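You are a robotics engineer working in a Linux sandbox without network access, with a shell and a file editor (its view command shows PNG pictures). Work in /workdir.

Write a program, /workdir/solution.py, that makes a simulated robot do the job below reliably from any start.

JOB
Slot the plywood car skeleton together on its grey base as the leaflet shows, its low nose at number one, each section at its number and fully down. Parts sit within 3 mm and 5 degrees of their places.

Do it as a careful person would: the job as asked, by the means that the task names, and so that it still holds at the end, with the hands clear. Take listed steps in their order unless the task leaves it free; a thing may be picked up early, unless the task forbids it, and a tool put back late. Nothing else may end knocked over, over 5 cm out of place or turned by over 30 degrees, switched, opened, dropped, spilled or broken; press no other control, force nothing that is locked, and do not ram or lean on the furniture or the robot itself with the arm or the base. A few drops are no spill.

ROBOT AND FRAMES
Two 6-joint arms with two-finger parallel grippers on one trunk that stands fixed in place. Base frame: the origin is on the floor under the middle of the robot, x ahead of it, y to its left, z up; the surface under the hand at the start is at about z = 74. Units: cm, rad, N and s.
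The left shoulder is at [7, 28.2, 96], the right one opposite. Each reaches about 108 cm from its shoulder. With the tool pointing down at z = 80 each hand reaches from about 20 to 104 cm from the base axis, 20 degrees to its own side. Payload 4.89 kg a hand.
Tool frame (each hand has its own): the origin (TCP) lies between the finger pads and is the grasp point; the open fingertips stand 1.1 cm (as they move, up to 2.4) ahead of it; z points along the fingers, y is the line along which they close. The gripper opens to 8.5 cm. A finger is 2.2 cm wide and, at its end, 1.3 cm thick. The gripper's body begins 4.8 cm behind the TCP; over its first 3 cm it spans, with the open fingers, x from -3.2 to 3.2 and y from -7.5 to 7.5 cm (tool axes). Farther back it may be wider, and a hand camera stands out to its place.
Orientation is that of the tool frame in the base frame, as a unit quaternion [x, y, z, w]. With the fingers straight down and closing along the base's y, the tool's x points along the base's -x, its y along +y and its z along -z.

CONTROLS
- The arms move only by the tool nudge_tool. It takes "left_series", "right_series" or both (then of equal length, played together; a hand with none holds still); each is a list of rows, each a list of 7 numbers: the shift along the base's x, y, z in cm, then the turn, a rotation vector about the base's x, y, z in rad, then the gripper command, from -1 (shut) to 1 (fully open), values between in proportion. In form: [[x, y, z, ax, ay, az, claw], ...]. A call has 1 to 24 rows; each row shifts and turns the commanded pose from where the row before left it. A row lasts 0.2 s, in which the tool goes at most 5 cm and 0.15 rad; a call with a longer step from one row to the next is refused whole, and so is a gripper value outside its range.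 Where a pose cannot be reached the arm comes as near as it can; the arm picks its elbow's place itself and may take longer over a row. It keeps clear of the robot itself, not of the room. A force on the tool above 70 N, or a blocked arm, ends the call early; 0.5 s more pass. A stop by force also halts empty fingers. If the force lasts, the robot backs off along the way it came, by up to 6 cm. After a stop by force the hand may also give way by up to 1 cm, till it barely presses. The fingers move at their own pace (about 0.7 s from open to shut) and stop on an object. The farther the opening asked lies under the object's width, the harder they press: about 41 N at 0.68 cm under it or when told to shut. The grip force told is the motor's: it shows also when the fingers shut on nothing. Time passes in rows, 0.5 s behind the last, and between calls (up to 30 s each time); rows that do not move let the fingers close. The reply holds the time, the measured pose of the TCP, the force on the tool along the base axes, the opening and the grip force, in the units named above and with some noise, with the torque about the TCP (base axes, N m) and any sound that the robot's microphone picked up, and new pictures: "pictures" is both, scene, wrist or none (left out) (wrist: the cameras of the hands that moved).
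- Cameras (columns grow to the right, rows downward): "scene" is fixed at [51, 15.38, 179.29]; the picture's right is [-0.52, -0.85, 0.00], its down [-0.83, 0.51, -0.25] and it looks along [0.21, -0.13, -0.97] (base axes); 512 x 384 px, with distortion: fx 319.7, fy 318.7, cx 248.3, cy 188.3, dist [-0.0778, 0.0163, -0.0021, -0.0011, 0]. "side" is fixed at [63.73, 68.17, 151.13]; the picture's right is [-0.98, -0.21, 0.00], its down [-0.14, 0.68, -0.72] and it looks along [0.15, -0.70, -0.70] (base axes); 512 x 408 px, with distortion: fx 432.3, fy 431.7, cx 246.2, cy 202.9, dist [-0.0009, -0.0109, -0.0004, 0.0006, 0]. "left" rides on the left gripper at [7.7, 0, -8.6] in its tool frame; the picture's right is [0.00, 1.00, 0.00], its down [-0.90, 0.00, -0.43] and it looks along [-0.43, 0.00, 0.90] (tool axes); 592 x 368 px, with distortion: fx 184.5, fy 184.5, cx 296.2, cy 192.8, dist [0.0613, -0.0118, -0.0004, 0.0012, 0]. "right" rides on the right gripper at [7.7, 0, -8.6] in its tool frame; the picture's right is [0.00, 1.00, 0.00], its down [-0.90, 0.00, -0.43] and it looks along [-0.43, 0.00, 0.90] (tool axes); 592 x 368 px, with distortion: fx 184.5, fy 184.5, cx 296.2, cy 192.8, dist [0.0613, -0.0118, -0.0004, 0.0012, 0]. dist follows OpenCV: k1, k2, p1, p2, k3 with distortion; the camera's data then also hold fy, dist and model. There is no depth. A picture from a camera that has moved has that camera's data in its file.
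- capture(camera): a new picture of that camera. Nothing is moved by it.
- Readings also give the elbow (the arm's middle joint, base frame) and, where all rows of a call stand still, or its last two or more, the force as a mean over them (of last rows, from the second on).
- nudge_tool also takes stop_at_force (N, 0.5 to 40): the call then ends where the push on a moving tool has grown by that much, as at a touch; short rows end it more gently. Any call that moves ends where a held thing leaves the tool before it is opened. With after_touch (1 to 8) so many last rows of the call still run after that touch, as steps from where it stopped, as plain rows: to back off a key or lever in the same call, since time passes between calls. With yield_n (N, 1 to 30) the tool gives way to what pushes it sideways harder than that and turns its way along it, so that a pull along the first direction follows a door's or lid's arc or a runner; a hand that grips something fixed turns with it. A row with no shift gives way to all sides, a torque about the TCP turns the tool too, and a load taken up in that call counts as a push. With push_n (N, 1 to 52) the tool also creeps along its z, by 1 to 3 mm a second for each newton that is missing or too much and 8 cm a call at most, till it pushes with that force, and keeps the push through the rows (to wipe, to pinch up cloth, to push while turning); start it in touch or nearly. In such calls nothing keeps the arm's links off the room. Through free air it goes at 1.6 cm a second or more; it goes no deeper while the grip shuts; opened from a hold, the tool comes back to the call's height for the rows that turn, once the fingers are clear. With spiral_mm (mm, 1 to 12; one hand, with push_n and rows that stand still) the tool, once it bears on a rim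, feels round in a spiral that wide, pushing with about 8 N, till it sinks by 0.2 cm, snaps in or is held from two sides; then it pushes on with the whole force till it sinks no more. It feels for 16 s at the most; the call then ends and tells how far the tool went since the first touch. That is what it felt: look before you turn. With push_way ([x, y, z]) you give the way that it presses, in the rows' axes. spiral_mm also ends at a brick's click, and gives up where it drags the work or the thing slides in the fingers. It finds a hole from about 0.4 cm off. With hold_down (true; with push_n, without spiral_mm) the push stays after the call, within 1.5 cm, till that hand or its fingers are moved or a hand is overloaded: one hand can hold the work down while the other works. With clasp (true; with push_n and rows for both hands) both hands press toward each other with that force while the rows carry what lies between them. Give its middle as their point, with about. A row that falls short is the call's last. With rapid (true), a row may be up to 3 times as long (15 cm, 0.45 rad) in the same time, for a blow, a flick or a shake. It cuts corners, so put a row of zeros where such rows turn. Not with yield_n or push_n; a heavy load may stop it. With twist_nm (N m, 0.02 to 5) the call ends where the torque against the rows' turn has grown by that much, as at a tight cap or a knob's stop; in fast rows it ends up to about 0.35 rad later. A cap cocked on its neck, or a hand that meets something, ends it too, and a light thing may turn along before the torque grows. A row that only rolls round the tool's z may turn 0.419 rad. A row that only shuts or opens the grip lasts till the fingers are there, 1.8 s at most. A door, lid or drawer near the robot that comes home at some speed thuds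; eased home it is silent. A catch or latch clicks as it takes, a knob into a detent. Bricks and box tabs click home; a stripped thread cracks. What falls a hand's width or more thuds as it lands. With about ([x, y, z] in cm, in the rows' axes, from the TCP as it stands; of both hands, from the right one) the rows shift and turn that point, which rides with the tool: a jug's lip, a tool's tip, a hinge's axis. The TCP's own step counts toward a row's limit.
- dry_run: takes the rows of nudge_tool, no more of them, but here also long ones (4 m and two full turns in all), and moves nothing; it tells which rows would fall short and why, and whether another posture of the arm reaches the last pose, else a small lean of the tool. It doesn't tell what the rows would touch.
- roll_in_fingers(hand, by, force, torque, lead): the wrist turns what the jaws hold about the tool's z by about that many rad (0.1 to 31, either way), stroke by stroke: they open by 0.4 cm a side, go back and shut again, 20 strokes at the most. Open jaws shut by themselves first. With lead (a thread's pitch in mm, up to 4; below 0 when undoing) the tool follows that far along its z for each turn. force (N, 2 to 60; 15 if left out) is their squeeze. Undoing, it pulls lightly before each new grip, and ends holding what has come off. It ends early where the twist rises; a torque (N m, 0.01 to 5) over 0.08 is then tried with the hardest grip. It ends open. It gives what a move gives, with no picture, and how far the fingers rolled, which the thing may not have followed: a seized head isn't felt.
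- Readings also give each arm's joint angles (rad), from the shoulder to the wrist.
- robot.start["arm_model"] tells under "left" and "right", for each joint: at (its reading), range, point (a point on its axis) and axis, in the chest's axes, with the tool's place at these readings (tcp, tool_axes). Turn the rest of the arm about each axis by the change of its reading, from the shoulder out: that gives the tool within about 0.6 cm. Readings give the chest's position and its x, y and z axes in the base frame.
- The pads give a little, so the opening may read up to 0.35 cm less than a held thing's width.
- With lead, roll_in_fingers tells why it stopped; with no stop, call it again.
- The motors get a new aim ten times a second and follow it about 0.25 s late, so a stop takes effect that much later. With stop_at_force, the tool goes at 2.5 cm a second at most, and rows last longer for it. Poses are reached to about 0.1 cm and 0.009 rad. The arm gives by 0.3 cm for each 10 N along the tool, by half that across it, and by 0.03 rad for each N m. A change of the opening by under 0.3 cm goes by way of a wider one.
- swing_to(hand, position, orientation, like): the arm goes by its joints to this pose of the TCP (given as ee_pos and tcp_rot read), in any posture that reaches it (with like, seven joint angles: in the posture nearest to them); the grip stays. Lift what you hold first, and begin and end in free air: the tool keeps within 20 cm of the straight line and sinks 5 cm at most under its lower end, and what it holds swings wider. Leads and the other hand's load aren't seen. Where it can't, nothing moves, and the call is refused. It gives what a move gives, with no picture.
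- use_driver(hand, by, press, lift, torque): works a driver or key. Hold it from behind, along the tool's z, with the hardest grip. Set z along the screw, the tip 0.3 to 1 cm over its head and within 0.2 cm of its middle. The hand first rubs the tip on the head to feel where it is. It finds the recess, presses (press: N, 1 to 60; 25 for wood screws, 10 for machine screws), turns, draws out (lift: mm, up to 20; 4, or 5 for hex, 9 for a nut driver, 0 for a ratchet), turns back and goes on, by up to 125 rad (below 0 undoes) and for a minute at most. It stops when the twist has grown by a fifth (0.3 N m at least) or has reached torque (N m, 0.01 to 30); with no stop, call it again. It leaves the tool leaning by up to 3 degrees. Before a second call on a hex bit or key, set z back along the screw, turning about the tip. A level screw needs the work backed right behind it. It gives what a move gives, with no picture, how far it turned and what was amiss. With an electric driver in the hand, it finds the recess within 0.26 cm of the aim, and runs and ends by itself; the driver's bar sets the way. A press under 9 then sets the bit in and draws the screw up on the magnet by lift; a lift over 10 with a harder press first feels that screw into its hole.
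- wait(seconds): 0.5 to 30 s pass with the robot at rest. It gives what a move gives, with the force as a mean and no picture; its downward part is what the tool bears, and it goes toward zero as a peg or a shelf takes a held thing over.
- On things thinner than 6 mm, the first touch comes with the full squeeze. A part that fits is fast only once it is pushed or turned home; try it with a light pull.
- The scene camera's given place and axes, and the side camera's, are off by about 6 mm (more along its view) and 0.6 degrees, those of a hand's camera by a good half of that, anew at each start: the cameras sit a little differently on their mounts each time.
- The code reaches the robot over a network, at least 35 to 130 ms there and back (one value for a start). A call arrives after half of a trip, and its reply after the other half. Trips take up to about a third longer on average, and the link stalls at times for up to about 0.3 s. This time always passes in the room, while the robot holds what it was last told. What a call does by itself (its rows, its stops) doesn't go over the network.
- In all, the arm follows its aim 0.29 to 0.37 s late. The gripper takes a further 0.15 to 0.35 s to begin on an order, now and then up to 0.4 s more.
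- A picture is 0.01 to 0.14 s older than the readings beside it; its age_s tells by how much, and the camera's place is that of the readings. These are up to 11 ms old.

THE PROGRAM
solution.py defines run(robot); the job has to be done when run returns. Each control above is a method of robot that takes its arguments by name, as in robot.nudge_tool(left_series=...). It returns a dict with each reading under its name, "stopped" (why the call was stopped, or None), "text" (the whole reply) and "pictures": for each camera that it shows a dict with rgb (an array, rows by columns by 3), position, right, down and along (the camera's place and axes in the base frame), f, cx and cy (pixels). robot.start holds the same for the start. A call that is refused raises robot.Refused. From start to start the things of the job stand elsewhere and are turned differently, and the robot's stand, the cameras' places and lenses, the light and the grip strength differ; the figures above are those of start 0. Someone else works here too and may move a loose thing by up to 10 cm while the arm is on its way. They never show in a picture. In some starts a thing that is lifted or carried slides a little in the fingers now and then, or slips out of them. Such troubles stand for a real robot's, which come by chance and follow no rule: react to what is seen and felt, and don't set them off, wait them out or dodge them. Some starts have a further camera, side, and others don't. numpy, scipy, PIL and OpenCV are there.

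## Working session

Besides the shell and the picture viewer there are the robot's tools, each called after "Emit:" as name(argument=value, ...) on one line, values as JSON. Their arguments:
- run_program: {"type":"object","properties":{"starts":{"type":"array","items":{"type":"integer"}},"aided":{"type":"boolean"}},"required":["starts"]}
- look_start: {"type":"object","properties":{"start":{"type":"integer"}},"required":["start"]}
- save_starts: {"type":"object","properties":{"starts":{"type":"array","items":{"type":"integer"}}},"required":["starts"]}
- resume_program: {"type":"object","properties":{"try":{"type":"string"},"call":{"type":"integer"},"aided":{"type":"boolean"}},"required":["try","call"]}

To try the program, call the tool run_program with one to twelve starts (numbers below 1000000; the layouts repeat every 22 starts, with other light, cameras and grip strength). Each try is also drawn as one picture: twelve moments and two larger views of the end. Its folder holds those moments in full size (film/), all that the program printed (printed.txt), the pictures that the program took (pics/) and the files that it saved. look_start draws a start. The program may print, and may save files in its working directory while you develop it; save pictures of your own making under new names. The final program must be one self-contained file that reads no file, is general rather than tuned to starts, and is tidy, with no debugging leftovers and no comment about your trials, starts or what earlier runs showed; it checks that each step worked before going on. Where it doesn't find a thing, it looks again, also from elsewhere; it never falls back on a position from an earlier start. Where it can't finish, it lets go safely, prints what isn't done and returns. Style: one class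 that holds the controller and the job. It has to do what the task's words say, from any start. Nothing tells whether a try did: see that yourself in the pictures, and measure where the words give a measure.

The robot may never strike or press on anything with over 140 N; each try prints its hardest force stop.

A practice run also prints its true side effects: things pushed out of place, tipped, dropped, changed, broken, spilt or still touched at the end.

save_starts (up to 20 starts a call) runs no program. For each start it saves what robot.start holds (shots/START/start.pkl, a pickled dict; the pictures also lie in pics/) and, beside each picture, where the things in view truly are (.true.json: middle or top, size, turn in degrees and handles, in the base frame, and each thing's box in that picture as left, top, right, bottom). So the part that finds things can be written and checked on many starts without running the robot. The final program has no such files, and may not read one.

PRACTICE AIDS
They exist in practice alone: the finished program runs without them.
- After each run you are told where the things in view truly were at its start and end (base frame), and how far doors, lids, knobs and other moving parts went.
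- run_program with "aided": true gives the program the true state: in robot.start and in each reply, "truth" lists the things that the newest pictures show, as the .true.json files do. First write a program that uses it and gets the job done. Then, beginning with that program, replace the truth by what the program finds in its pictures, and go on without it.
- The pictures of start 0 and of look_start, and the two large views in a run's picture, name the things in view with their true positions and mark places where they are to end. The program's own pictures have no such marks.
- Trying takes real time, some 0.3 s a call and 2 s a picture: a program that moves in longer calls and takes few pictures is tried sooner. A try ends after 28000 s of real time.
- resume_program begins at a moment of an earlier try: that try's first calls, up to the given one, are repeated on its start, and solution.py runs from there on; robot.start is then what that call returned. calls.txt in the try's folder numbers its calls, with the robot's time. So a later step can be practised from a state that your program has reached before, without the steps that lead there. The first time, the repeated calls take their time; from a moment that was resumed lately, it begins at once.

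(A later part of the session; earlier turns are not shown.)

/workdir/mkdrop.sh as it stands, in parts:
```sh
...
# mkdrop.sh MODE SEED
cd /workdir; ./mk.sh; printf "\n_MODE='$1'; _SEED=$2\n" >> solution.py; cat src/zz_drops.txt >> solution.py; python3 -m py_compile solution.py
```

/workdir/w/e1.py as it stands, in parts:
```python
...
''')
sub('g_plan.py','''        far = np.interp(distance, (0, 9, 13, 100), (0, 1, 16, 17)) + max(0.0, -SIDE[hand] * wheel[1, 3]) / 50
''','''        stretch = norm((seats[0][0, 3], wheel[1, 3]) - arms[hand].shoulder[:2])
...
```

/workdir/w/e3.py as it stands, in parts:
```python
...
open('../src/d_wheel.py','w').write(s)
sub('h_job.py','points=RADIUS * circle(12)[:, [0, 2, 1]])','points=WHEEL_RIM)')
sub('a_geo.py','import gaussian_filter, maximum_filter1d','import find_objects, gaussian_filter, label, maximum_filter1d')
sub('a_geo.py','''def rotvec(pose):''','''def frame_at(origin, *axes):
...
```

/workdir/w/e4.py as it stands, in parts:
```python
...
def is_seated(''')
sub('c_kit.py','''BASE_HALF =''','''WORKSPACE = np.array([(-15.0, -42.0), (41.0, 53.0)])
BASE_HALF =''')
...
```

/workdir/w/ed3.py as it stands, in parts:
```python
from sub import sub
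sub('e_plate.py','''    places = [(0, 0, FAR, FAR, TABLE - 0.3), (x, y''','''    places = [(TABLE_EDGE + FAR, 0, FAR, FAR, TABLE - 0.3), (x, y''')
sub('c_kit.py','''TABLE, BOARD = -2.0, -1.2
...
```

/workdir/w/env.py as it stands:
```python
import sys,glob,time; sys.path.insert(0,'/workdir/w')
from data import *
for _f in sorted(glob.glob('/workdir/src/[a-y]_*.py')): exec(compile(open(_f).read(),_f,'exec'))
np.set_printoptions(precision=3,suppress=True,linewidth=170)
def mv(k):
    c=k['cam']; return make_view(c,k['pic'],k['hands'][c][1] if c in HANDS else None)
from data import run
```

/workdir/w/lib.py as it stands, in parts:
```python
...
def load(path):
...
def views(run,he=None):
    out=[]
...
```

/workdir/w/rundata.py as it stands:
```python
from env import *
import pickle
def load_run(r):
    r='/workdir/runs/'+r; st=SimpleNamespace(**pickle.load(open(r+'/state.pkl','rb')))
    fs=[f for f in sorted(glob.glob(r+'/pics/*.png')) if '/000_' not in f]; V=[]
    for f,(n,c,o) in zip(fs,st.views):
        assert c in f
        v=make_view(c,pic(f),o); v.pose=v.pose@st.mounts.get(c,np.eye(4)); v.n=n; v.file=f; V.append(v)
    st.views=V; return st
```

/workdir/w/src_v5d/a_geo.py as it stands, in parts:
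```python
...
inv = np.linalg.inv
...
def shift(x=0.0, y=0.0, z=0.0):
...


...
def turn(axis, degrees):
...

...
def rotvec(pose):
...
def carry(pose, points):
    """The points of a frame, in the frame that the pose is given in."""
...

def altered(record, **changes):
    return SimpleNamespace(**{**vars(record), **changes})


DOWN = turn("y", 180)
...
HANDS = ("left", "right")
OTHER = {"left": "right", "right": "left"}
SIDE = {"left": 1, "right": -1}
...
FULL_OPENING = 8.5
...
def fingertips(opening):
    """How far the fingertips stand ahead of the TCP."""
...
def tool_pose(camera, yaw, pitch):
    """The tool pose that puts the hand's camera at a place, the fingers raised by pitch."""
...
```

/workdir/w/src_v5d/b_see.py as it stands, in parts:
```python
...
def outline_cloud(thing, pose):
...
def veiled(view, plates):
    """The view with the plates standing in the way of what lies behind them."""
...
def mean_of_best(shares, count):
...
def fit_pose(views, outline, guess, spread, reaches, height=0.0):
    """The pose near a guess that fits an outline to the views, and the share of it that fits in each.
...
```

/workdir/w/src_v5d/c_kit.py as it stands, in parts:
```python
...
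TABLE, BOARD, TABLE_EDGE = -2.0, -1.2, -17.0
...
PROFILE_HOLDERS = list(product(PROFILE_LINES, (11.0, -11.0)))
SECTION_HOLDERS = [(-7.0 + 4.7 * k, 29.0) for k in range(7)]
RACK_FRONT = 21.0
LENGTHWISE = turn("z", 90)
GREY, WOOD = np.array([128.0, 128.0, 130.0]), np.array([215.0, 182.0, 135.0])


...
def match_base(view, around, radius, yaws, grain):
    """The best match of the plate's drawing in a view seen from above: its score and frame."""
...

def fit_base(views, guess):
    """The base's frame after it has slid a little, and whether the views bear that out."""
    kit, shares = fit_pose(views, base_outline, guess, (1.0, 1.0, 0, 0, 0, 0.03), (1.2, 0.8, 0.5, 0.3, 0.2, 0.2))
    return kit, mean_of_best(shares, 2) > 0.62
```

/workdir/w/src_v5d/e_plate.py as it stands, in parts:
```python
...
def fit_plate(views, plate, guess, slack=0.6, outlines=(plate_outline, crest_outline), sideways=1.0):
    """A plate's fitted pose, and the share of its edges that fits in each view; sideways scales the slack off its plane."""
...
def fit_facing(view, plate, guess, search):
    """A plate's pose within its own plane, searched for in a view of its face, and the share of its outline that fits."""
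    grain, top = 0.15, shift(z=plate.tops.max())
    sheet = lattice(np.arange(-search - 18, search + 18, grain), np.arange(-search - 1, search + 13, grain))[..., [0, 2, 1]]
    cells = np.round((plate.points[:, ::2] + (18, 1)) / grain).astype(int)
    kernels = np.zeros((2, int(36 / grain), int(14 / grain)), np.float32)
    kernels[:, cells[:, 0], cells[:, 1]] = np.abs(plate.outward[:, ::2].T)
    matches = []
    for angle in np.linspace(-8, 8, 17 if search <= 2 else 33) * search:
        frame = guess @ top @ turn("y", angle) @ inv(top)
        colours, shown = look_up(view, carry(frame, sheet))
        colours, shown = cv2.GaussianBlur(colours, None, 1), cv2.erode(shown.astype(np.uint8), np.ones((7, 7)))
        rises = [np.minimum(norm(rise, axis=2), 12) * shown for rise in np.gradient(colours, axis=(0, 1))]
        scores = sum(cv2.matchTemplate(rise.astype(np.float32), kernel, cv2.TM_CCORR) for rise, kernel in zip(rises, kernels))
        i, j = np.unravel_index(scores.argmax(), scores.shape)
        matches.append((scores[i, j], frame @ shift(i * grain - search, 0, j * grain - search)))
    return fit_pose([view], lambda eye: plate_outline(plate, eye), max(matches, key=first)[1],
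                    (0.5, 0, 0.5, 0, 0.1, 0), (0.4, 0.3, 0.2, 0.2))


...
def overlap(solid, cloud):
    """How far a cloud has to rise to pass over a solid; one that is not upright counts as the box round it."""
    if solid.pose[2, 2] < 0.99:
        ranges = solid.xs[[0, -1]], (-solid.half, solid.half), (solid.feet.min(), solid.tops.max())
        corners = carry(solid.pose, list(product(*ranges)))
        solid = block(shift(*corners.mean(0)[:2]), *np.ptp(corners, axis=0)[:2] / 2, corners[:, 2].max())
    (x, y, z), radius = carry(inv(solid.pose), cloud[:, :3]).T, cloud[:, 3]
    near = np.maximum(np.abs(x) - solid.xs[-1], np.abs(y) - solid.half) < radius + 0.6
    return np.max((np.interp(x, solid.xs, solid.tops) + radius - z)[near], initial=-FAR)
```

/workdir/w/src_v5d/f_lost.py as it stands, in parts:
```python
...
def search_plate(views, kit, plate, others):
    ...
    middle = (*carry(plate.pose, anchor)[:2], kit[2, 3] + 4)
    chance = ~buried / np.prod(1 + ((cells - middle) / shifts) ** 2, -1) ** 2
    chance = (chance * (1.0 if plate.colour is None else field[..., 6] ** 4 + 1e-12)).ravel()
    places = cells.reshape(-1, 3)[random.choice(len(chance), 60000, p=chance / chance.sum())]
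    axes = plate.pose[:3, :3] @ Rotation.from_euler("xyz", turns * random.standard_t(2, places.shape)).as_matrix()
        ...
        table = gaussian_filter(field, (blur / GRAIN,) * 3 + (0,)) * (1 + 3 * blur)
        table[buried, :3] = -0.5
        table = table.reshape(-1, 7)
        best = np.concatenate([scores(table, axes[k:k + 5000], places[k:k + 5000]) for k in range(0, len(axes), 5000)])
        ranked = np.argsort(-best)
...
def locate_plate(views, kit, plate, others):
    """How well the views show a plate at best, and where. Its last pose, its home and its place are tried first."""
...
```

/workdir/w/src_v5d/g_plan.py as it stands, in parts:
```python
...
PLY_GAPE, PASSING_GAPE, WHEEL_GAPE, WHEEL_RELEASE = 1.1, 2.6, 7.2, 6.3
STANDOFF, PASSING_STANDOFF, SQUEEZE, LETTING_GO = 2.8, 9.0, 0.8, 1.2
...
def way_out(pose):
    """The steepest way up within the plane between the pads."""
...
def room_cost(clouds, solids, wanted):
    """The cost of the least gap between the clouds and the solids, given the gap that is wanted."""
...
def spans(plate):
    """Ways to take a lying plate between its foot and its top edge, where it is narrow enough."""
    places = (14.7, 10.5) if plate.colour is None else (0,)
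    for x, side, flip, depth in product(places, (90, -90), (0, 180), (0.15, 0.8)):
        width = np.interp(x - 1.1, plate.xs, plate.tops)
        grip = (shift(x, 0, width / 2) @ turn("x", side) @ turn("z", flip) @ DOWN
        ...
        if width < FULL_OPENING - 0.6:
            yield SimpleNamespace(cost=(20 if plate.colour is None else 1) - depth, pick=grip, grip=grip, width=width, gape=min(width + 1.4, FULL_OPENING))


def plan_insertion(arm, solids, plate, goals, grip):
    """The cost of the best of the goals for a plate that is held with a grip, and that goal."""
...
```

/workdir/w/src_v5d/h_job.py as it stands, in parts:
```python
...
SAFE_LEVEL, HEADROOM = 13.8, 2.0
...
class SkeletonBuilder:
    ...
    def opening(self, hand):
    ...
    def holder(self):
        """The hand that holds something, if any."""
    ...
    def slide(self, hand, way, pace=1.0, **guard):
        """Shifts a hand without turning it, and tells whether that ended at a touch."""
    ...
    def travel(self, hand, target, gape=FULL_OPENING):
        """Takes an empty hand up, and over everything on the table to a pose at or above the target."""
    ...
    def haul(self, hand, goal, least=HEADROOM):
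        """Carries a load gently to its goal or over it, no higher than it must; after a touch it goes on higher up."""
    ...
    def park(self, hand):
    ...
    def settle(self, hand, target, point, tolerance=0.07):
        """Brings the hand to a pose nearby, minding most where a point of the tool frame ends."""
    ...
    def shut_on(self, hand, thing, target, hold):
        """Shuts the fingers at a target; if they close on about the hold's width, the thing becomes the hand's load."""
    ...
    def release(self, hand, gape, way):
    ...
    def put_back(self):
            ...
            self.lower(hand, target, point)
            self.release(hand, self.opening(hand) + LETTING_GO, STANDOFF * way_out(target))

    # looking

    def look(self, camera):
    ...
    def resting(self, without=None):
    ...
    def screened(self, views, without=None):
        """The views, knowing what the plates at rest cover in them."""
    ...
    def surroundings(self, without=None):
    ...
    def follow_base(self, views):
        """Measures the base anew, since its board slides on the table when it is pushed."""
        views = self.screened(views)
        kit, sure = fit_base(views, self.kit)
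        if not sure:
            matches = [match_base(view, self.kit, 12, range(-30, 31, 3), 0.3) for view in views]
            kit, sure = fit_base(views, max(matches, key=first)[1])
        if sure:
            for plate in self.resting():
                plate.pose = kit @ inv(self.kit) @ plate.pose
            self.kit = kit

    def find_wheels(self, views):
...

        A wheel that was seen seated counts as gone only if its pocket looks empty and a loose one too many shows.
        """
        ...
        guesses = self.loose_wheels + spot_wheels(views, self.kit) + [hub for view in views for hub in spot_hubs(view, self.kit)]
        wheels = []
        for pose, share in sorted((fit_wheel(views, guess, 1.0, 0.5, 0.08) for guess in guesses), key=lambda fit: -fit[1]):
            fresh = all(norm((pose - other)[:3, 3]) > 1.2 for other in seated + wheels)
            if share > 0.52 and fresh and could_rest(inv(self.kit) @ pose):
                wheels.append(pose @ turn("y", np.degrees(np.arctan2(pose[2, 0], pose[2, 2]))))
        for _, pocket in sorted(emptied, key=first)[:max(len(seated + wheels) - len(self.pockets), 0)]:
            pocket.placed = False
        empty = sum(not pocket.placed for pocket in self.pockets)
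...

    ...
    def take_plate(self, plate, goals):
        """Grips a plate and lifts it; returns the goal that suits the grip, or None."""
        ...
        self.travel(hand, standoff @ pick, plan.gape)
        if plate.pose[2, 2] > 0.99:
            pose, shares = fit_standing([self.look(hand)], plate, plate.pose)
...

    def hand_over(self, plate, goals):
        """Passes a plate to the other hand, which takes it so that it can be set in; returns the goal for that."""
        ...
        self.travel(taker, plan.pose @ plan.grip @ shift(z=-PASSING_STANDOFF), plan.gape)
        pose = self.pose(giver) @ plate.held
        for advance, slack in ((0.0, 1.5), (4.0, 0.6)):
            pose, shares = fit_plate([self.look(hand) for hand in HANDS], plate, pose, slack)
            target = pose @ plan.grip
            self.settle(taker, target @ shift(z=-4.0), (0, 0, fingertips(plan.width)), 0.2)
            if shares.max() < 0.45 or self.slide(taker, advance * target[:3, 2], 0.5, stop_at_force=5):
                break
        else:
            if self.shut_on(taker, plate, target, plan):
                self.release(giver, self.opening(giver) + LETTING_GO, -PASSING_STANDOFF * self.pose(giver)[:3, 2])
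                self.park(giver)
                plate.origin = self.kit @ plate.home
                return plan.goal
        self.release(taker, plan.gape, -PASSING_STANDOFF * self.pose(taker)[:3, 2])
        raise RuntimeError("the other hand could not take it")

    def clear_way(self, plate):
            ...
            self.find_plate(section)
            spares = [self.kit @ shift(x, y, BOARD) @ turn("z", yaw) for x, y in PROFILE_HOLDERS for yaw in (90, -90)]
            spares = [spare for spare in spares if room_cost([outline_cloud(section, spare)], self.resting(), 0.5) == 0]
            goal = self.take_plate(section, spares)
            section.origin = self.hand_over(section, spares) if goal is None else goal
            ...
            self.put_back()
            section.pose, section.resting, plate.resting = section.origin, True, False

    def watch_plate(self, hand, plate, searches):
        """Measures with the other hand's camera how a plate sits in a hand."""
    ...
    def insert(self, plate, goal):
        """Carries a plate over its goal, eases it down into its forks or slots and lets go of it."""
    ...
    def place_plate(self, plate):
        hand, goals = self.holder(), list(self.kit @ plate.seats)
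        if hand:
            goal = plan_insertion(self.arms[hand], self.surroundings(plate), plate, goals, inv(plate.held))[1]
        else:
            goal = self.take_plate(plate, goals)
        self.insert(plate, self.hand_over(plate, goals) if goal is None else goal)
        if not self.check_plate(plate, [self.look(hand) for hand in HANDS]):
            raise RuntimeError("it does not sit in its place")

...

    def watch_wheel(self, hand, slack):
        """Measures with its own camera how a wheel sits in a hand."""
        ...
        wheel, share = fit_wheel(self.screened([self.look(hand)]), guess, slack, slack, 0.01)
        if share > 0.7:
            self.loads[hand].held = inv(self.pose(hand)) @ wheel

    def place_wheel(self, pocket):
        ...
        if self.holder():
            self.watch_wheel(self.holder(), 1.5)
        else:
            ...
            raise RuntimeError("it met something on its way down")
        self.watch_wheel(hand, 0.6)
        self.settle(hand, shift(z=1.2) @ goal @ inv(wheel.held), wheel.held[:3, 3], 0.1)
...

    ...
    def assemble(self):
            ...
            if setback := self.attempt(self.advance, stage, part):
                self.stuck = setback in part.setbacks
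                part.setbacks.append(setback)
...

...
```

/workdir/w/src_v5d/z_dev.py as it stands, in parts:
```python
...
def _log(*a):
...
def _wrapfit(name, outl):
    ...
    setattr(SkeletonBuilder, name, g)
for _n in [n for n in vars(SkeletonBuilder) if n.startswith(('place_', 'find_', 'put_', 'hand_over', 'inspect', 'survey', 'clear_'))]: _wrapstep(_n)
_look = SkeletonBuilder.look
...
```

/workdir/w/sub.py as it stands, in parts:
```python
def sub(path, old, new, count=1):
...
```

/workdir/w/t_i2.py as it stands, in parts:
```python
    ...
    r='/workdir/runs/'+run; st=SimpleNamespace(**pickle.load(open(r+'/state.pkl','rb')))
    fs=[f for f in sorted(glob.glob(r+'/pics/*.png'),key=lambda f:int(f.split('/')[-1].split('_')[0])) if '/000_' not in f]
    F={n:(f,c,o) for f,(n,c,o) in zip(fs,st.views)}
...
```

```bash
cd /workdir/w; cat > t_tilt.py <<'E'
from rundata import *
for r,lo,hi in (('030_start9',960,1015),('031_start14',740,800),('031_start18',855,985),('031_start6',440,660)):
    st=load_run(r); V=[v for v in st.views if lo<=v.n<=hi and v.camera in HANDS]
    res=[p for p in st.plates if p.resting]
    print(r,len(V))
    for i in range(0,len(V)-3,6):
        vs=[veiled(v,res) for v in V[i:i+6]]
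        k0,s0=fit_pose(vs,base_outline,st.kit,(1.0,1.0,0,0,0,0.03),(1.2,0.8,0.5,0.3,0.2,0.2))
        m=max([match_base(v,st.kit,12,range(-30,31,3),0.3) for v in vs],key=first)
        out=[]
        for g in (st.kit,m[1]):
            k1,s1=fit_pose(vs,base_outline,g,(1.0,1.0,0.4,0.02,0.04,0.03),(1.2,0.8,0.5,0.3,0.2,0.2))
            d=inv(st.kit)@k1; out.append(f'{mean_of_best(s1,2):.2f} {d[:3,3].round(2)} {np.degrees(rotvec(d)).round(1)}')
        print('  ',V[i].n,f'{mean_of_best(s0,2):.2f} m{m[0]:.2f}',*out,sep=' | ')
E
time python3 t_tilt.py
```

```text
Traceback (most recent call last):
  File "/workdir/w/t_tilt.py", line 3, in <module>
    st=load_run(r); V=[v for v in st.views if lo<=v.n<=hi and v.camera in HANDS]
  File "/workdir/w/rundata.py", line 7, in load_run
    assert c in f
           ^^^^^^
AssertionError

real	0m1.262s
user	0m1.033s
sys	0m0.212s
```

```bash
cd /workdir; for r in 030_start9 031_start14 031_start18 031_start6; do ls runs/$r/pics/*.png | wc -l; ls runs/$r/pics/*.png | tail -2; grep -c capture runs/$r/log.txt; done
```

```text
460
runs/030_start9/pics/988_left.png
runs/030_start9/pics/990_left.png
456
547
runs/031_start14/pics/997_left.png
runs/031_start14/pics/999_left.png
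543
324
runs/031_start18/pics/996_right.png
runs/031_start18/pics/998_right.png
320
1027
runs/031_start6/pics/993_right.png
runs/031_start6/pics/995_right.png
1023
```

```bash
cd /workdir/w; python3 - <<'E'
s=open('rundata.py').read()
s=s.replace("fs=[f for f in sorted(glob.glob(r+'/pics/*.png')) if '/000_' not in f]","fs=[f for f in sorted(glob.glob(r+'/pics/*.png'),key=lambda f:int(f.split('/')[-1].split('_')[0])) if '/000_' not in f]")
s=s.replace("def load_run(r):","def load_run(r,lo=0,hi=1e9):").replace("        assert c in f\n","        assert c in f\n        if not lo<=n<=hi: continue\n")
open('rundata.py','w').write(s)
E
sed -i 's/st=load_run(r)/st=load_run(r,lo,hi)/' t_tilt.py; time python3 t_tilt.py
```

```text
030_start9 13
   | 961 | 0.47 m0.45 | 0.79 [ 0.06 -1.26  0.45] [ 1.3 -0.8 -1. ] | 0.79 [ 0.05 -1.26  0.45] [ 1.3 -0.8 -1. ]
   | 981 | 0.45 m0.36 | 0.53 [-0.13 -0.    0.35] [1.  0.1 0.4] | 0.12 [-1.89 -2.2   0.03] [  0.1   0.1 -18.5]
031_start14 24
   | 740 | 0.53 m0.48 | 0.84 [-0.29  0.68  0.37] [ 1.2 -0.1  1.1] | 0.84 [-0.29  0.68  0.37] [ 1.2 -0.1  1.1]
   | 753 | 0.44 m0.45 | 0.90 [-0.32  0.68  0.45] [ 1.2 -0.3  1. ] | 0.89 [-0.32  0.68  0.45] [ 1.2 -0.2  1. ]
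   | 775 | 0.65 m0.48 | 0.94 [-0.28  0.68  0.36] [1.1 0.3 1.1] | 0.94 [-0.28  0.68  0.36] [1.1 0.3 1.1]
   | 788 | 0.50 m0.41 | 0.71 [-0.33  0.73  0.44] [ 1.2 -0.6  1.1] | 0.71 [-0.33  0.73  0.44] [ 1.2 -0.6  1.1]
031_start18 57
   | 856 | 0.41 m0.39 | 0.48 [-0.07 -0.    0.39] [-0.1 -2.  -0. ] | 0.05 [ 4.42  6.61 -0.12] [-0.2 -1.  -2.7]
   | 871 | 0.70 m0.45 | 0.92 [-0.06 -0.04  0.37] [-0.1 -1.7 -0.1] | 0.92 [-0.06 -0.04  0.37] [-0.1 -1.7 -0.1]
   | 884 | 0.55 m0.38 | 0.78 [-0.06 -0.06  0.4 ] [-0.  -1.8 -0. ] | 0.04 [ 4.9   7.49 -0.  ] [-0.   0.1 -3. ]
   | 897 | 0.43 m0.41 | 0.61 [-0.   -0.01  0.33] [-0.1 -1.7 -0. ] | 0.61 [-0.   -0.01  0.33] [-0.1 -1.7 -0. ]
   | 912 | 0.53 m0.45 | 0.68 [-0.07 -0.02  0.37] [-0.1 -2.1 -0.2] | 0.67 [-0.08 -0.03  0.36] [-0.1 -2.1 -0.2]
   | 925 | 0.56 m0.37 | 0.77 [-0.02 -0.05  0.38] [ 0.  -1.7 -0. ] | 0.02 [5.41 8.27 0.11] [ 0.1  0.1 -3.3]
   | 938 | 0.57 m0.45 | 0.68 [-0.04 -0.    0.32] [-0.  -1.7 -0.1] | 0.68 [-0.04 -0.    0.32] [-0.  -1.7 -0.1]
   | 952 | 0.54 m0.41 | 0.84 [-0.04 -0.03  0.4 ] [-0.  -1.9 -0.1] | 0.84 [-0.04 -0.03  0.4 ] [-0.  -1.9 -0.1]
   | 965 | 0.49 m0.37 | 0.66 [-0.02 -0.08  0.35] [ 0.1 -1.8 -0.1] | 0.02 [ 8.92 -3.76 -0.09] [-0.1 -0.2  0.4]
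031_start6 61
   | 446 | 0.06 m0.44 | 0.11 [1.15 0.18 0.14] [-1.3 -1.  -0.6] | 0.08 [6.14 4.79 0.33] [0.4 1.5 9.8]
   | 536 | 0.18 m0.41 | 0.10 [-0.19 -0.49  0.4 ] [-0.6  0.9 -1.6] | 0.09 [ 6.33 -9.02 -0.06] [-0.3  0.  11.7]
   | 549 | 0.08 m0.43 | 0.11 [-0.21 -0.26  0.13] [-0.5  0.2 -1.4] | 0.07 [ 6.78  4.83 -0.12] [-0.1 -0.2  7.4]
   | 563 | 0.10 m0.39 | 0.11 [-0.62 -0.32  0.54] [-1.3  3.3  0.3] | 0.88 [-2.   -0.94  0.4 ] [0.  2.4 3.8]
   | 577 | 0.10 m0.43 | 0.09 [-0.22 -0.38  0.49] [-0.7  1.1 -1.4] | 0.07 [ 6.78  4.79 -0.06] [-0.   0.5  6.5]
   | 590 | 0.10 m0.43 | 0.15 [-0.43 -0.77  0.27] [-0.4  2.1  3.6] | 0.07 [ 6.73  5.03 -0.15] [-0.1 -0.7  7.2]
   | 605 | 0.17 m0.40 | 0.12 [-0.3  -0.46  0.3 ] [-0.6  0.3 -1.6] | 0.05 [ 6.65 -9.09 -0.04] [ 0.1  0.3 11.7]
   | 618 | 0.10 m0.43 | 0.07 [-0.15 -0.72  0.04] [-0.3  0.1 -1.1] | 0.09 [6.76 4.97 0.01] [-0.3  0.3  6.9]
   | 632 | 0.13 m0.38 | 0.18 [-0.66 -0.51  0.11] [-0.9  0.8  1.7] | 0.90 [-1.99 -0.91  0.39] [-0.   2.4  3.9]
   | 646 | 0.11 m0.38 | 0.13 [-1.13 -0.19  0.05] [-1.1  0.6 -0.7] | 0.85 [-2.   -0.91  0.4 ] [-0.1  2.4  3.9]
real	0m54.834s
user	0m56.081s
sys	0m0.500s
```

```bash
cd /workdir; ls runs | grep 031_; python3 w/sumc.py 031 $(ls runs | grep 031_ | sed 's/031_start//') | cut -c1-260
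```

```text
031_start0
031_start1
031_start12
031_start13
031_start14
031_start15
031_start16
031_start17
031_start18
031_start19
031_start2
031_start6
--- start 0
  section 2 D9/28 slip <0.26 3.5,21.4,7.2 y0.01 z1.00> <0.87 4.2,21.1,-0.4 y0.37 z0.92>
  section 3 D24/31 slip <0.29 2.0,45.7,9.2 y0.91 z0.36> <0.39 8.8,48.8,10.8 y0.99 z0.02> NOTFOUND <0.29 -1.0,4.4,1.5 y0.06 z1.00> <0.36 7.5,43.4,12.0 y1.00 z-0.03> NOTFOUND <0.28 -1.1,4.4,1.4 y0.06 z1.00> <0.33 2.5,4.2,0.8 y0.02 z1.00> NOTFOUND <..> <0.37 2.2,
  section 5 <0.81 16.4,29.0,-1.2 y0.00 z1.00> D19/29 slip <0.86 1.0,17.1,3.3 y0.92 z-0.39> stopped in row 5 (left hand):  handover <0.84 1.9,17.3,3.5 y0.90 z-0.44> stopped in row 5 (left hand):  stopped in row 1 (left hand):  stopped in row 1 (left hand):  <0.
  section 4 <0.83 11.7,29.0,-1.2 y0.00 z1.00> D24/32 slip <0.76 1.4,16.1,5.9 y0.76 z-0.64>
  section 7 <0.74 -6.9,29.1,-1.2 y0.01 z1.00> D13/46 slip <0.52 12.7,15.3,-0.8 y0.72 z0.69> <0.60 12.8,15.3,-0.7 y0.73 z0.68> NOTFOUND <..> <0.70 12.6,15.3,-0.9 y0.70 z0.71> fingersmet <0.74 12.5,15.2,-1.0 y0.69 z0.72> fingersmet <..> fingersmet <0.75 12.5,15.
  section 6 notwhere <0.75 2.5,35.2,-1.1 y0.05 z1.00> D15/42 slip <0.91 3.1,31.9,0.8 y0.97 z-0.08>
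--- start 1
  w notsit
  section 1 D22/27 slip <0.75 1.6,17.8,2.5 y0.77 z-0.64> asheld asheld <..> <0.81 1.6,17.2,3.2 y0.63 z-0.77> handover handover handover <0.81 1.8,17.3,3.2 y0.66 z-0.75> <..> notdown notdown notdown
  section 6 <0.81 2.4,29.3,-1.2 y0.00 z1.00> D30/39 slip <0.64 0.9,4.6,10.8 y0.90 z-0.44> <..>
  section 2 <0.81 7.0,29.0,-1.2 y0.00 z1.00> D22/32 slip <0.29 14.8,-7.0,-1.4 y0.06 z1.00> <0.73 1.0,-2.4,12.4 y0.97 z-0.24>
  section 7 notwhere <0.68 -7.1,29.1,-1.2 y0.05 z1.00> <..> D47/53 slip <0.71 1.0,-8.2,11.6 y1.00 z0.03> <0.68 0.9,-8.3,11.5 y0.99 z0.12> noclose <..> <..> noclose <0.62 1.0,-7.7,11.4 y0.99 z0.13> <..> noclose <0.65 0.9,-7.2,11.4 y0.99 z0.12> <..> noclose <..>
--- start 12
  section 7 D17/50 slip <0.80 -2.0,21.5,-0.5 y0.98 z0.19> unseen notdown <..> noclose <0.80 -1.5,20.1,-0.6 y0.98 z0.20>
--- start 13
  section 7 D35/50 slip <0.74 0.9,9.3,8.5 y0.93 z-0.36> notsit
--- start 14
  w no wheel was found within reac no wheel was found within reac no wheel was found within reac no wheel was found within reac no wheel was found within reac no wheel was found within reac no wheel was found within reac no wheel was found within reac metway n
  section 1 D6/27 slip <0.81 -1.7,20.4,0.5 y1.00 z-0.01> NOPLAN . <0.82 -1.7,20.4,0.4 y1.00 z0.01> <..>
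  section 7 <0.76 -7.0,29.0,-1.2 y0.01 z1.00> notdown <0.74 15.0,-11.1,-1.2 y0.01 z1.00> notdown <..> notdown <0.73 15.0,-11.4,-1.2 y0.01 z1.00> notdown <..> notdown <0.73 15.0,-11.7,-1.2 y0.01 z1.00> notdown <..> notdown <0.73 15.0,-11.7,-1.2 y0.00 z1.00> not
  section 6 D22/38 slip <0.86 0.9,15.4,4.3 y0.83 z-0.56> metway metway slip <0.77 0.3,16.3,5.2 y0.76 z-0.65> handover handover <..> fingersmet <0.82 0.3,16.6,4.5 y0.81 z-0.59> fingersmet
--- start 15
  e profile notsit
  w no wheel was found within reac no wheel was found within reac
  section 1 D10/27 slip <0.75 5.7,21.8,-1.0 y0.76 z0.64> noclose <0.84 6.7,22.9,-0.9 y0.95 z0.31> NOPLAN . <0.88 6.7,22.9,-0.9 y0.96 z0.29> . <..> <0.81 6.7,23.0,-1.0 y0.95 z0.32> NOPLAN <..> . <0.80 6.7,22.9,-0.9 y0.96 z0.27> . <0.83 6.2,24.9,-0.6 y1.00 z-0.0
  section 6 <0.73 2.3,29.2,-1.2 y0.00 z1.00> D4/36 slip <0.75 12.8,9.7,-1.1 y0.00 z1.00>
  section 4 <0.77 11.8,29.0,-1.1 y0.00 z1.00> D8/38 slip <0.83 29.8,0.7,-1.9 y0.98 z0.17> noclose <0.81 31.2,0.1,-1.8 y0.99 z0.13> NOPLAN . <0.82 31.1,0.1,-1.8 y0.99 z0.14> NOPLAN <0.80 31.2,0.2,-1.8 y0.99 z0.14> NOPLAN . <0.81 31.1,0.1,-1.8 y0.99 z0.14> NOPLA
  section 2 <0.47 6.9,29.0,-1.8 y0.06 z1.00> <0.74 7.0,29.0,-1.7 y0.04 z1.00> D19/33 slip <0.83 4.3,-24.1,-1.0 y0.93 z0.38> handover notsit
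  section 5 <0.78 16.4,28.9,-1.1 y0.00 z1.00> D17/26 slip <0.71 8.2,-14.0,5.8 y0.54 z-0.17> <..> fingersmet <0.76 6.6,-14.1,5.1 y0.57 z-0.03>
  section 3 D22/34 slip <0.85 1.7,20.9,-0.5 y0.98 z0.19> fingersmet <..>
  section 7 notwhere <0.74 -7.1,29.0,-1.2 y0.05 z1.00> D33/53 slip <0.44 37.6,4.6,-1.0 y1.00 z0.03> <0.79 -0.5,19.3,-1.1 y0.34 z0.94>
--- start 16
  section 2 D13/28 slip <0.31 15.7,11.1,3.7 y0.88 z-0.47> <0.94 3.8,23.5,-1.0 y0.85 z0.53> slip <0.89 3.4,26.0,-0.7 y1.00 z-0.04> . . <0.75 3.4,26.0,-0.8 y1.00 z-0.02> . <..> <0.80 3.4,26.0,-0.8 y1.00 z-0.01> NOPLAN <..> . <0.78 3.4,26.0,-0.9 y1.00 z0.01> NOPL
  section 6 <0.78 2.4,31.3,-1.2 y0.00 z1.00> D22/32 slip <0.82 1.0,6.6,8.5 y0.97 z-0.23>
  section 4 <0.84 11.8,29.0,-1.1 y0.00 z1.00> D32/36 slip <0.79 1.0,2.9,11.4 y0.91 z-0.42>
  section 7 <0.78 -7.0,29.0,-1.2 y0.00 z1.00> D21/34 slip <0.75 9.5,-12.3,5.2 y0.57 z-0.13> notdown handover <0.71 15.2,-11.2,1.4 y0.00 z1.00> <0.80 15.1,-11.2,1.4 y0.00 z1.00> notwhere <0.75 15.8,-10.9,1.4 y0.00 z1.00> notsit
  section 5 <0.83 16.6,28.9,-1.1 y0.00 z1.00> D17/32 slip <0.78 10.2,-13.9,2.9 y0.68 z0.45> fingersmet <0.83 10.3,-13.8,3.0 y0.66 z0.44> notdown <0.84 20.8,-10.8,-0.4 y0.99 z-0.15> NOPLAN <0.82 22.5,-10.8,-0.4 y0.99 z-0.15> NOPLAN . <0.85 22.5,-10.8,-0.4 y0.99
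--- start 17
  section 4 notwhere <0.81 11.8,29.4,-1.1 y0.06 z1.00> D5/34 slip <0.88 13.2,20.4,-0.1 y0.90 z0.41>
  section 6 notwhere <0.81 2.3,29.0,-1.2 y0.06 z1.00> D6/39 slip <0.75 2.1,21.2,-0.5 y0.01 z0.99>
  section 7 D41/50 slip <0.53 40.8,4.9,0.3 y0.95 z0.18> <0.79 0.9,-0.3,9.3 y0.48 z0.88> noclose <..> notsit
--- start 18
  w metdown metdown metdown
  section 1 slip <0.75 -2.3,29.0,-1.0 y0.00 z1.00> D10/26 slip <0.81 0.2,20.7,-0.2 y0.69 z0.71> <..>
  section 7 <0.64 -7.0,28.9,-1.1 y0.00 z1.00> <..> D21/46 slip <0.44 38.7,10.3,-0.5 y0.92 z0.24> <..> NOTFOUND <0.42 37.2,11.7,5.4 y0.79 z-0.51> <0.75 8.3,-1.1,5.8 y0.50 z-0.87> NOPLAN <..> <0.82 8.2,-1.0,5.8 y0.50 z-0.86> notfree <0.39 37.5,12.9,4.2 y0.91 z-0
  section 6 notwhere <0.73 2.4,29.2,-1.1 y0.05 z1.00> D12/39 slip <0.81 0.3,20.7,-0.5 y0.98 z0.17>
--- start 19
  w no wheel was found within reac no wheel was found within reac no wheel was found within reac no wheel was found within reac no wheel was found within reac no wheel was found within reac no wheel was found within reac no wheel was found within reac
  section 5 D17/37 slip <0.83 5.9,21.4,-1.1 y0.00 z1.00> <..> slip <0.86 1.1,18.4,-0.6 y0.98 z0.19> <..>
  section 6 <0.72 2.3,29.2,-1.1 y0.00 z1.00> D23/32 slip <0.73 0.9,3.9,11.0 y0.91 z-0.42>
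  section 7 <0.65 -7.0,29.0,-1.2 y0.01 z1.00> <..> D17/33 slip <0.45 39.3,7.7,4.2 y0.90 z-0.36> <0.47 40.5,5.8,-0.0 y0.93 z0.20> NOTFOUND <0.46 38.6,7.8,5.3 y0.82 z-0.53> <0.44 39.5,7.8,-0.8 y0.93 z0.27> NOTFOUND <0.48 38.2,7.8,5.6 y0.83 z-0.53> <0.82 10.5,-7.
--- start 2
  section 5 D9/37 slip <0.90 13.1,21.5,0.4 y1.00 z0.04> NOPLAN . <0.86 13.1,21.5,0.4 y1.00 z0.04> <..>
  section 6 <0.78 2.4,29.6,-1.2 y0.06 z1.00> D18/31 slip <0.74 2.3,16.7,5.2 y0.76 z-0.65>
--- start 6
  w metway metway notsit metdown metdown metdown metdown metdown metdown metdown notwhere metdown metdown metdown metdown metdown metdown notwhere notdown notdown notdown notdown notdown notdown notwhere
  section 3 D25/30 slip <0.87 0.9,5.3,8.8 y0.97 z-0.23> notdown notdown <0.39 10.7,41.9,12.6 y1.00 z-0.03> <0.40 0.9,5.2,9.1 y0.97 z-0.23> NOTFOUND <0.40 6.0,42.8,10.6 y0.99 z-0.14> <0.39 1.4,4.1,1.4 y0.01 z1.00> NOTFOUND <0.37 0.3,4.0,1.4 y0.02 z1.00> <0.40 0
  section 5 <0.82 14.9,28.8,-1.2 y0.00 z1.00> <0.85 15.1,11.0,-1.2 y0.00 z1.00> notdown <..> notdown <0.79 15.1,10.5,-0.7 y0.82 z0.57> notdown <0.80 7.3,4.5,0.8 y0.97 z-0.01> notdown <0.85 5.9,4.8,2.1 y0.00 z0.96> notdown <0.84 5.8,4.9,2.2 y0.00 z0.96> notdown
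  section 4 <0.82 10.2,28.7,-1.1 y0.00 z1.00> notdown <..> notdown <0.82 10.2,27.7,-1.2 y0.00 z1.00> notdown <..> notdown <0.80 10.2,27.2,-1.2 y0.00 z1.00> notdown <..> notdown <0.83 10.2,28.1,-1.2 y0.00 z1.00> notdown <..> notdown <0.84 10.2,26.2,-1.1 y0.00 z
  section 6 notwhere <0.77 0.8,28.4,-1.2 y0.00 z1.00> notdown <..> notdown <0.81 0.8,28.1,-1.2 y0.00 z1.00> notdown <..> notdown <0.80 0.8,27.9,-1.2 y0.00 z1.00> notdown <..> notdown <0.79 0.8,30.2,-1.2 y0.00 z1.00> notdown
  section 7 notwhere <0.75 -8.6,28.2,-1.2 y0.00 z1.00> notdown metway
```

```bash
cd /workdir/w; cat > e6.py <<'E'
from sub import sub
H='h_job.py'
# wheel on retry
sub(H,'''    def watch_wheel(self, hand, slack):''','''    def watch_wheel(self, hand, slack, enough):''')
sub(H,'''        if share > 0.7:
            self.loads[hand].held''','''        if share > enough:
            self.loads[hand].held''')
sub(H,'self.watch_wheel(self.holder(), 1.5)','self.watch_wheel(self.holder(), 1.5, 0.4)')
sub(H,'self.watch_wheel(hand, 0.6)','self.watch_wheel(hand, 0.6, 0.7)')
sub(H,'self.stuck = setback in part.setbacks','self.stuck = setback in part.setbacks and setback.startswith("the fingers")')
# ghosts
sub(H,'''        wheels = []
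        for pose, share in sorted(''','''        wheels, surplus = [], len(seated) - len(self.pockets)
        for pose, share in sorted(''')
sub(H,'''pose[2, 2]))))
        for _, pocket in sorted(emptied, key=first)[:max(len(seated + wheels) - len(self.pockets), 0)]:''','''pose[2, 2]))))
                surplus += share > 0.7
        for _, pocket in sorted(emptied, key=first)[:max(surplus, 0)]:''')
sub(H,'and a loose one too many shows.','and a loose one too many shows clearly.')
# base
sub('c_kit.py','''def fit_base(views, guess):
    """The base's frame after it has slid a little, and whether the views bear that out."""
    kit, shares = fit_pose(views, base_outline, guess, (1.0, 1.0, 0, 0, 0, 0.03), (1.2, 0.8, 0.5, 0.3, 0.2, 0.2))
    return kit, mean_of_best(shares, 2) > 0.62''','''def fit_base(views, guess):
    """The base's frame after it may have slid, or ridden up on its locators; the guess if the views show neither."""
    def fit(start, tipped):
        spread = 1.0, 1.0, 0.4 * tipped, 0.02 * tipped, 0.04 * tipped, 0.03
        kit, shares = fit_pose(views, base_outline, start, spread, (1.2, 0.8, 0.5, 0.3, 0.2, 0.2))
        return mean_of_best(shares, 2) - 0.12 * tipped, kit

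    stances = (False, True) if len(views) > 2 else (False,)
    best = max([fit(guess, tipped) for tipped in stances], key=first)
    if best[0] < 0.62:
        starts = [match_base(view, guess, 12, range(-30, 31, 3), 0.3)[1] for view in views[:6]]
        best = max([fit(start, tipped) for start in starts for tipped in stances], key=first)
    return guess if best[0] < 0.62 else best[1]''')
sub(H,'''        views = self.screened(views)
        kit, sure = fit_base(views, self.kit)
        if not sure:
            matches = [match_base(view, self.kit, 12, range(-30, 31, 3), 0.3) for view in views]
            kit, sure = fit_base(views, max(matches, key=first)[1])
        if sure:
            for plate in self.resting():
                plate.pose = kit @ inv(self.kit) @ plate.pose
            self.kit = kit
''','''        kit = fit_base(self.screened(views), self.kit)
        for plate in self.resting():
            if plate.placed or abs(kit[2, 3] - self.kit[2, 3]) < 0.1:
                plate.pose = kit @ inv(self.kit) @ plate.pose
        self.kit = kit
''')
# spans
sub('g_plan.py','''    places = (14.7, 10.5) if plate.colour is None else (0,)
''','''    places, cost = ((14.7, 10.5), 17) if plate.colour is None else ((0, 1.4, -1.4, 2.7, -2.7), 1)
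''')
sub('g_plan.py','''            yield SimpleNamespace(cost=(20 if plate.colour is None else 1) - depth, pick=grip, grip=grip, width=width, gape=min(width + 1.4, FULL_OPENING))''',
'''            yield SimpleNamespace(cost=cost + 0.25 * abs(x) - depth, pick=grip, grip=grip,
                                  width=width, gape=min(width + 1.4, FULL_OPENING))''')
sub('g_plan.py','width = np.interp(x - 1.1, plate.xs, plate.tops)','width = np.interp(abs(x) - 1.1, plate.xs, plate.tops)')
# search border
sub('f_lost.py','''        table[buried, :3] = -0.5
''','''        table[[0, -1]] = table[:, [0, -1]] = table[:, :, -1] = 0
        table[buried, :3] = -0.5
''')
# facing pivot
sub('e_plate.py','''    """A plate's pose within its own plane, searched for in a view of its face, and the share of its outline that fits."""
    grain, top = 0.15, shift(z=plate.tops.max())''','''    """A held plate's pose within its own plane, searched for in a view of its face, and the share of its outline that fits."""
    grain, pivot = 0.15, shift(*inv(plate.held)[:3, 3] * (1, 0, 1))''')
sub('e_plate.py','''frame = guess @ top @ turn("y", angle) @ inv(top)''','''frame = guess @ pivot @ turn("y", angle) @ inv(pivot)''')
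E
python3 e6.py; grep -n "fit_base" ../src/*.py
```

```text
../src/c_kit.py:78:def fit_base(views, guess):
../src/h_job.py:303:        kit = fit_base(self.screened(views), self.kit)
../src/z_dev.py:53:            _log(f'   {name} {nm} share {np.round(1.0 * share, 2)} moved {d[:3,3]} {np.degrees(rotvec(d))}', f'misfit {misfit(a[0], pose, guess):.2f}' if nm else '', 'at', _k(pose) if name != 'fit_base' else '')
../src/z_dev.py:64:_wrapfit('fit_base', None)
```

```bash
cd /workdir/w; cat > e7.py <<'E'
from sub import sub
H='h_job.py'
sub('z_dev.py',"_wrapfit('fit_base', None)","""_fb = fit_base
def fit_base(views, guess):
    kit = _fb(views, guess); d = inv(guess) @ kit
    _log(f'   fit_base {"FAILED" if kit is guess else ""} moved {d[:3,3]} {np.degrees(rotvec(d))}'); return kit""")
sub('z_dev.py',"'survey', 'clear_'","'survey', 'clear_', 'show_'")
sub(H,'''        pose = self.pose(giver) @ plate.held
        for advance, slack in ((0.0, 1.5), (4.0, 0.6)):
            pose, shares = fit_plate([self.look(hand) for hand in HANDS], plate, pose, slack)
            target = pose @ plan.grip
            self.settle(taker, target @ shift(z=-4.0), (0, 0, fingertips(plan.width)), 0.2)
            if shares.max() < 0.45 or self.slide(taker, advance * target[:3, 2], 0.5, stop_at_force=5):
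                break
        else:
            if self.shut_on(taker, plate, target, plan):
                self.release(giver, self.opening(giver) + LETTING_GO, -PASSING_STANDOFF * self.pose(giver)[:3, 2])
                self.park(giver)
                plate.origin = self.kit @ plate.home
                return plan.goal
        self.release(taker, plan.gape, -PASSING_STANDOFF * self.pose(taker)[:3, 2])
        raise RuntimeError("the other hand could not take it")
''','''        for slack in (1.5, 0.6):
            if not self.pinches_section(plate):
                pose, shares = fit_plate([self.look(hand) for hand in HANDS], plate, self.pose(giver) @ plate.held, slack)
                plate.held = inv(self.pose(giver)) @ pose if shares.max() > 0.45 else plate.held
            target = self.pose(giver) @ plate.held @ plan.grip
            self.settle(taker, target @ shift(z=-4.0), (0, 0, fingertips(plan.width)), 0.2)
        if self.slide(taker, 4.0 * target[:3, 2], 0.5, stop_at_force=5) or not self.shut_on(taker, plate, target, plan):
            self.release(taker, plan.gape, -PASSING_STANDOFF * self.pose(taker)[:3, 2])
            raise RuntimeError("the other hand could not take it")
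        self.release(giver, self.opening(giver) + LETTING_GO, -PASSING_STANDOFF * self.pose(giver)[:3, 2])
        self.park(giver)
        return plan.goal
''')
sub(H,'''    def hand_over(self, plate, goals):''','''    def pinches_section(self, plate):
        return plate.colour is not None and self.opening(self.holder()) < PLY_GAPE

    def suitable(self, plate, goals):
        """The goal that a plate is best set down at as it is held, or None."""
        return plan_insertion(self.arms[self.holder()], self.surroundings(plate), plate, goals, inv(plate.held))[1]

    def vacant(self, plate, holders):
        """The poses of a plate in those of the holders that nothing else takes up."""
        poses = [self.kit @ holder @ turn("z", yaw) for holder in holders for yaw in (0, 180)]
        return [pose for pose in poses if room_cost([outline_cloud(plate, pose)], self.resting(), 0.5) == 0]

    def show_plate(self, plate):
        """Holds a plate up to the other hand's camera, to learn how it has come to sit in the fingers."""
        hand = self.holder()
        tool = self.kit @ shift(4, 10 * SIDE[hand], 24) @ DOWN
        self.park(OTHER[hand])
        self.haul(hand, tool @ plate.held, 2 * HEADROOM)
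        x, y, z = carry(inv(self.kit) @ self.pose(hand) @ plate.held, plate.points).mean(0)
        self.travel(OTHER[hand], self.kit @ tool_pose((x, y - 28 * SIDE[hand], z + 5), 90 * SIDE[hand], 50))
        self.watch_plate(hand, plate, (2.0, 4.0))
        self.park(OTHER[hand])

    def hand_over(self, plate, goals):''')
sub(H,'''            spares = [self.kit @ shift(x, y, BOARD) @ turn("z", yaw) for x, y in PROFILE_HOLDERS for yaw in (90, -90)]
            spares = [spare for spare in spares if room_cost([outline_cloud(section, spare)], self.resting(), 0.5) == 0]
''','''            spares = self.vacant(section, SPARE_HOLDERS)
''')
sub('c_kit.py','''RACK_FRONT = 21.0
LENGTHWISE = turn("z", 90)
''','''RACK_FRONT = 21.0
LENGTHWISE = turn("z", 90)
SPARE_HOLDERS = [shift(x, y, BOARD) @ LENGTHWISE for x, y in PROFILE_HOLDERS]
''')
sub(H,'''        hand, goals = self.holder(), list(self.kit @ plate.seats)
        if hand:
            goal = plan_insertion(self.arms[hand], self.surroundings(plate), plate, goals, inv(plate.held))[1]
        else:
            goal = self.take_plate(plate, goals)
        self.insert(plate, self.hand_over(plate, goals) if goal is None else goal)
''','''        goals, standing = list(self.kit @ plate.seats), plate.resting and is_upright(plate.pose)
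        goal = self.suitable(plate, goals) if self.holder() else self.take_plate(plate, goals)
        if not standing and self.pinches_section(plate):
            self.show_plate(plate)
            goal = self.suitable(plate, goals)
        if goal is None:
            goal = self.hand_over(plate, goals)
        if not standing:
            shelf = self.suitable(plate, self.vacant(plate, [plate.home] + SPARE_HOLDERS * (plate.colour is not None)))
            plate.origin = plate.origin if shelf is None else shelf
        self.insert(plate, goal)
''')
sub(H,"if plate.pose[2, 2] > 0.99:","if is_upright(plate.pose):")
sub('e_plate.py',"if solid.pose[2, 2] < 0.99:","if not is_upright(solid.pose):")
sub('a_geo.py','''def altered(record''','''def is_upright(pose):
    return pose[2, 2] > 0.99


def altered(record''')
E
python3 e7.py; cd ..; ./mk.sh; cat w/t_stuck.py | head -30
```

```text
1959 solution.py
from env import *
import re,pickle,sys,time
def cases(run,starts):
    for s in starts:
        st=pickle.load(open(f'/workdir/runs/{run}_start{s}/state.pkl','rb')); seen=set(); last=None
        for l in open(f'/workdir/runs/{run}_start{s}/log.txt'):
            if l.startswith(('== find_plate','== place_plate')): cur=l.split(' ',2)[2].strip()
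            if 'locate_plate' in l:
                m=re.search(r'locate_plate ([\d.]+) \[(.*?)\] x\[(.*?)\] y\[(.*?)\] z\[(.*?)\]',l)
                last=frame_at([float(x) for x in m[2].split()],*[[float(x) for x in m[k].split(',')] for k in (3,4,5)])
            if 'cannot get' in l and cur not in seen:
                seen.add(cur); yield s,st,cur,last
if __name__=='__main__':
  for s,st,name,P in cases(sys.argv[1],sys.argv[2:]):
    kit=st['kit']; pl=st['plates']; i=[p.name for p in pl].index(name); plate=pl[i]; plate.pose=kit@P
    for j,p in enumerate(pl):
        if j<i: p.pose=kit@p.seats[0]
        if j>i: p.pose=kit@p.home
    rim=carry(plate.pose,plate.points)
    wait=sorted(pl[i+1:],key=lambda e:cdist(rim,carry(e.pose,e.points)).min())
    base=fixtures(kit)+pl[:i]+[wheel_solid(kit@p.seat) for p in st['pockets']]
    out=[]
    for k in range(len(wait)+1):
        p=plan_plate(st['arms'],base+wait[k:],plate,list(kit@plate.seats),[])
        out.append(None if p is None else (round(p.cost),round(p.gape,1)))
        if p is not None: break
    print(s,name,P[:3,3].round(1),P[:3,2].round(2),[round(cdist(rim,carry(e.pose,e.points)).min(),1) for e in wait],out,flush=True)
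```

```bash
cd /workdir; for s in 18 19 17 15; do echo $s; grep -n "find_plate section 7\|locate_plate\|DROP section 7" runs/031_start$s/log.txt | awk '/DROP section 7/{f=1} f' | head -4 | cut -c1-140; awk '/DROP section 7/{f=1} f&&/capture/{print $1}' runs/031_start$s/log.txt | head -10 | tr '\n' ' '; echo; done
```

```text
18
1298:   DROP section 7 21 46
1304:== find_plate section 7
1326:   locate_plate 0.44 [38.7  10.26 -0.46] x[0.17, -0.94, 0.3] y[0.19, 0.33, 0.92] z[-0.97, -0.09, 0.24] (10s)
1346:   locate_plate 0.48 [38.66 10.59 -0.43] x[0.16, -0.94, 0.31] y[0.18, 0.34, 0.93] z[-0.97, -0.1, 0.22] (14s)
#741 #743 #745 #747 #750 #752 #754 #757 #759 #762 
19
1670:   DROP section 7 17 33
1676:== find_plate section 7
1699:   locate_plate 0.45 [39.29  7.74  4.23] x[-0.43, 0.87, -0.25] y[0.44, -0.04, -0.9] z[-0.79, -0.49, -0.36] (12s)
1719:   locate_plate 0.47 [40.47  5.75 -0.01] x[0.3, -0.9, 0.31] y[0.1, 0.35, 0.93] z[-0.95, -0.24, 0.2] (13s)
#921 #923 #926 #928 #930 #932 #935 #938 #940 #943 
17
1176:   DROP section 7 41 50
1183:== find_plate section 7
1205:   locate_plate 0.53 [40.76  4.9   0.35] x[0.26, -0.93, 0.25] y[0.12, 0.29, 0.95] z[-0.96, -0.22, 0.18] (11s)
1224:   locate_plate 0.79 [ 0.89 -0.35  9.34] x[1.0, -0.01, -0.0] y[0.01, 0.88, 0.48] z[-0.0, -0.48, 0.88] (17s)
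#648 #650 #652 #655 #657 #659 #661 #663 #666 #668 
15
2595:   DROP section 7 33 53
2602:== find_plate section 7
2625:   locate_plate 0.44 [37.61  4.62 -1.02] x[0.96, -0.27, -0.09] y[0.09, 0.01, 1.0] z[-0.26, -0.96, 0.03] (10s)
2646:   locate_plate 0.79 [-0.48 19.28 -1.07] x[1.0, -0.0, -0.0] y[0.0, 0.94, 0.34] z[0.0, -0.34, 0.94] (13s)
#1318 #1320 #1322 #1325 #1327 #1329 #1331 #1333 #1336 #1338 
```

```bash
cd /workdir/w; cat > t_border.py <<'E'
from rundata import *
for r,lo,hi,true in (('031_start18',741,762,(8.3,-1.1,5.8)),('031_start19',921,943,(10.5,-7,5)),('031_start17',648,668,(0.9,-.3,9.3)),('031_start15',1318,1338,(-.5,19.3,-1.1))):
    st=load_run(r,lo,hi); kit=st.kit; pl=st.plates; p=pl[-1]
    others=[q for q in pl[:-1] if q.placed]
    p.pose=kit@shift(0,10,12)
    for n in (6,10):
        vs=[veiled(v,others) for v in st.views[:n]]
        s,P=locate_plate(vs,kit,p,others); print(r,n,round(s,2),(inv(kit)@P)[:3,3].round(1),true,flush=True)
E
time python3 t_border.py
```

```text
031_start18 6 0.37 [29.7 11.7  8.6] (8.3, -1.1, 5.8)
031_start18 10 0.42 [7.5 4.7 6.3] (8.3, -1.1, 5.8)
031_start19 6 0.47 [27.3  3.3  7.2] (10.5, -7, 5)
031_start19 10 0.8 [10.5 -7.3  6.2] (10.5, -7, 5)
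031_start17 6 0.54 [35.9  6.5  8.2] (0.9, -0.3, 9.3)
031_start17 10 0.79 [ 0.9 -0.3  9.3] (0.9, -0.3, 9.3)
031_start15 6 0.41 [25.   3.5  1.8] (-0.5, 19.3, -1.1)
031_start15 10 0.79 [-0.5 19.3 -1.1] (-0.5, 19.3, -1.1)
real	1m33.874s
user	1m33.351s
sys	0m3.803s
```

```bash
cd /workdir/w; python3 - <<'E'
from sub import sub
sub('h_job.py','''            self.release(hand, self.opening(hand) + LETTING_GO, STANDOFF * way_out(target))
''','''            self.release(hand, self.opening(hand) + LETTING_GO, STANDOFF * way_out(target))
            load.pose = load.origin
''')
sub('h_job.py','section.pose, section.resting, plate.resting = section.origin, True, False','section.resting, plate.resting = True, False')
sub('zz_drops.txt',"    globals()['MOST_STEPS'] = 200\n","")
sub('zz_drops.txt',"if x[1].name in names and (","if x[1].name in names and s.readings['time'] < 2300 and (")
E
cp -r ../src src_v5e; cd ..; ./mkdrop.sh C 77
```

```text
1960 solution.py
```

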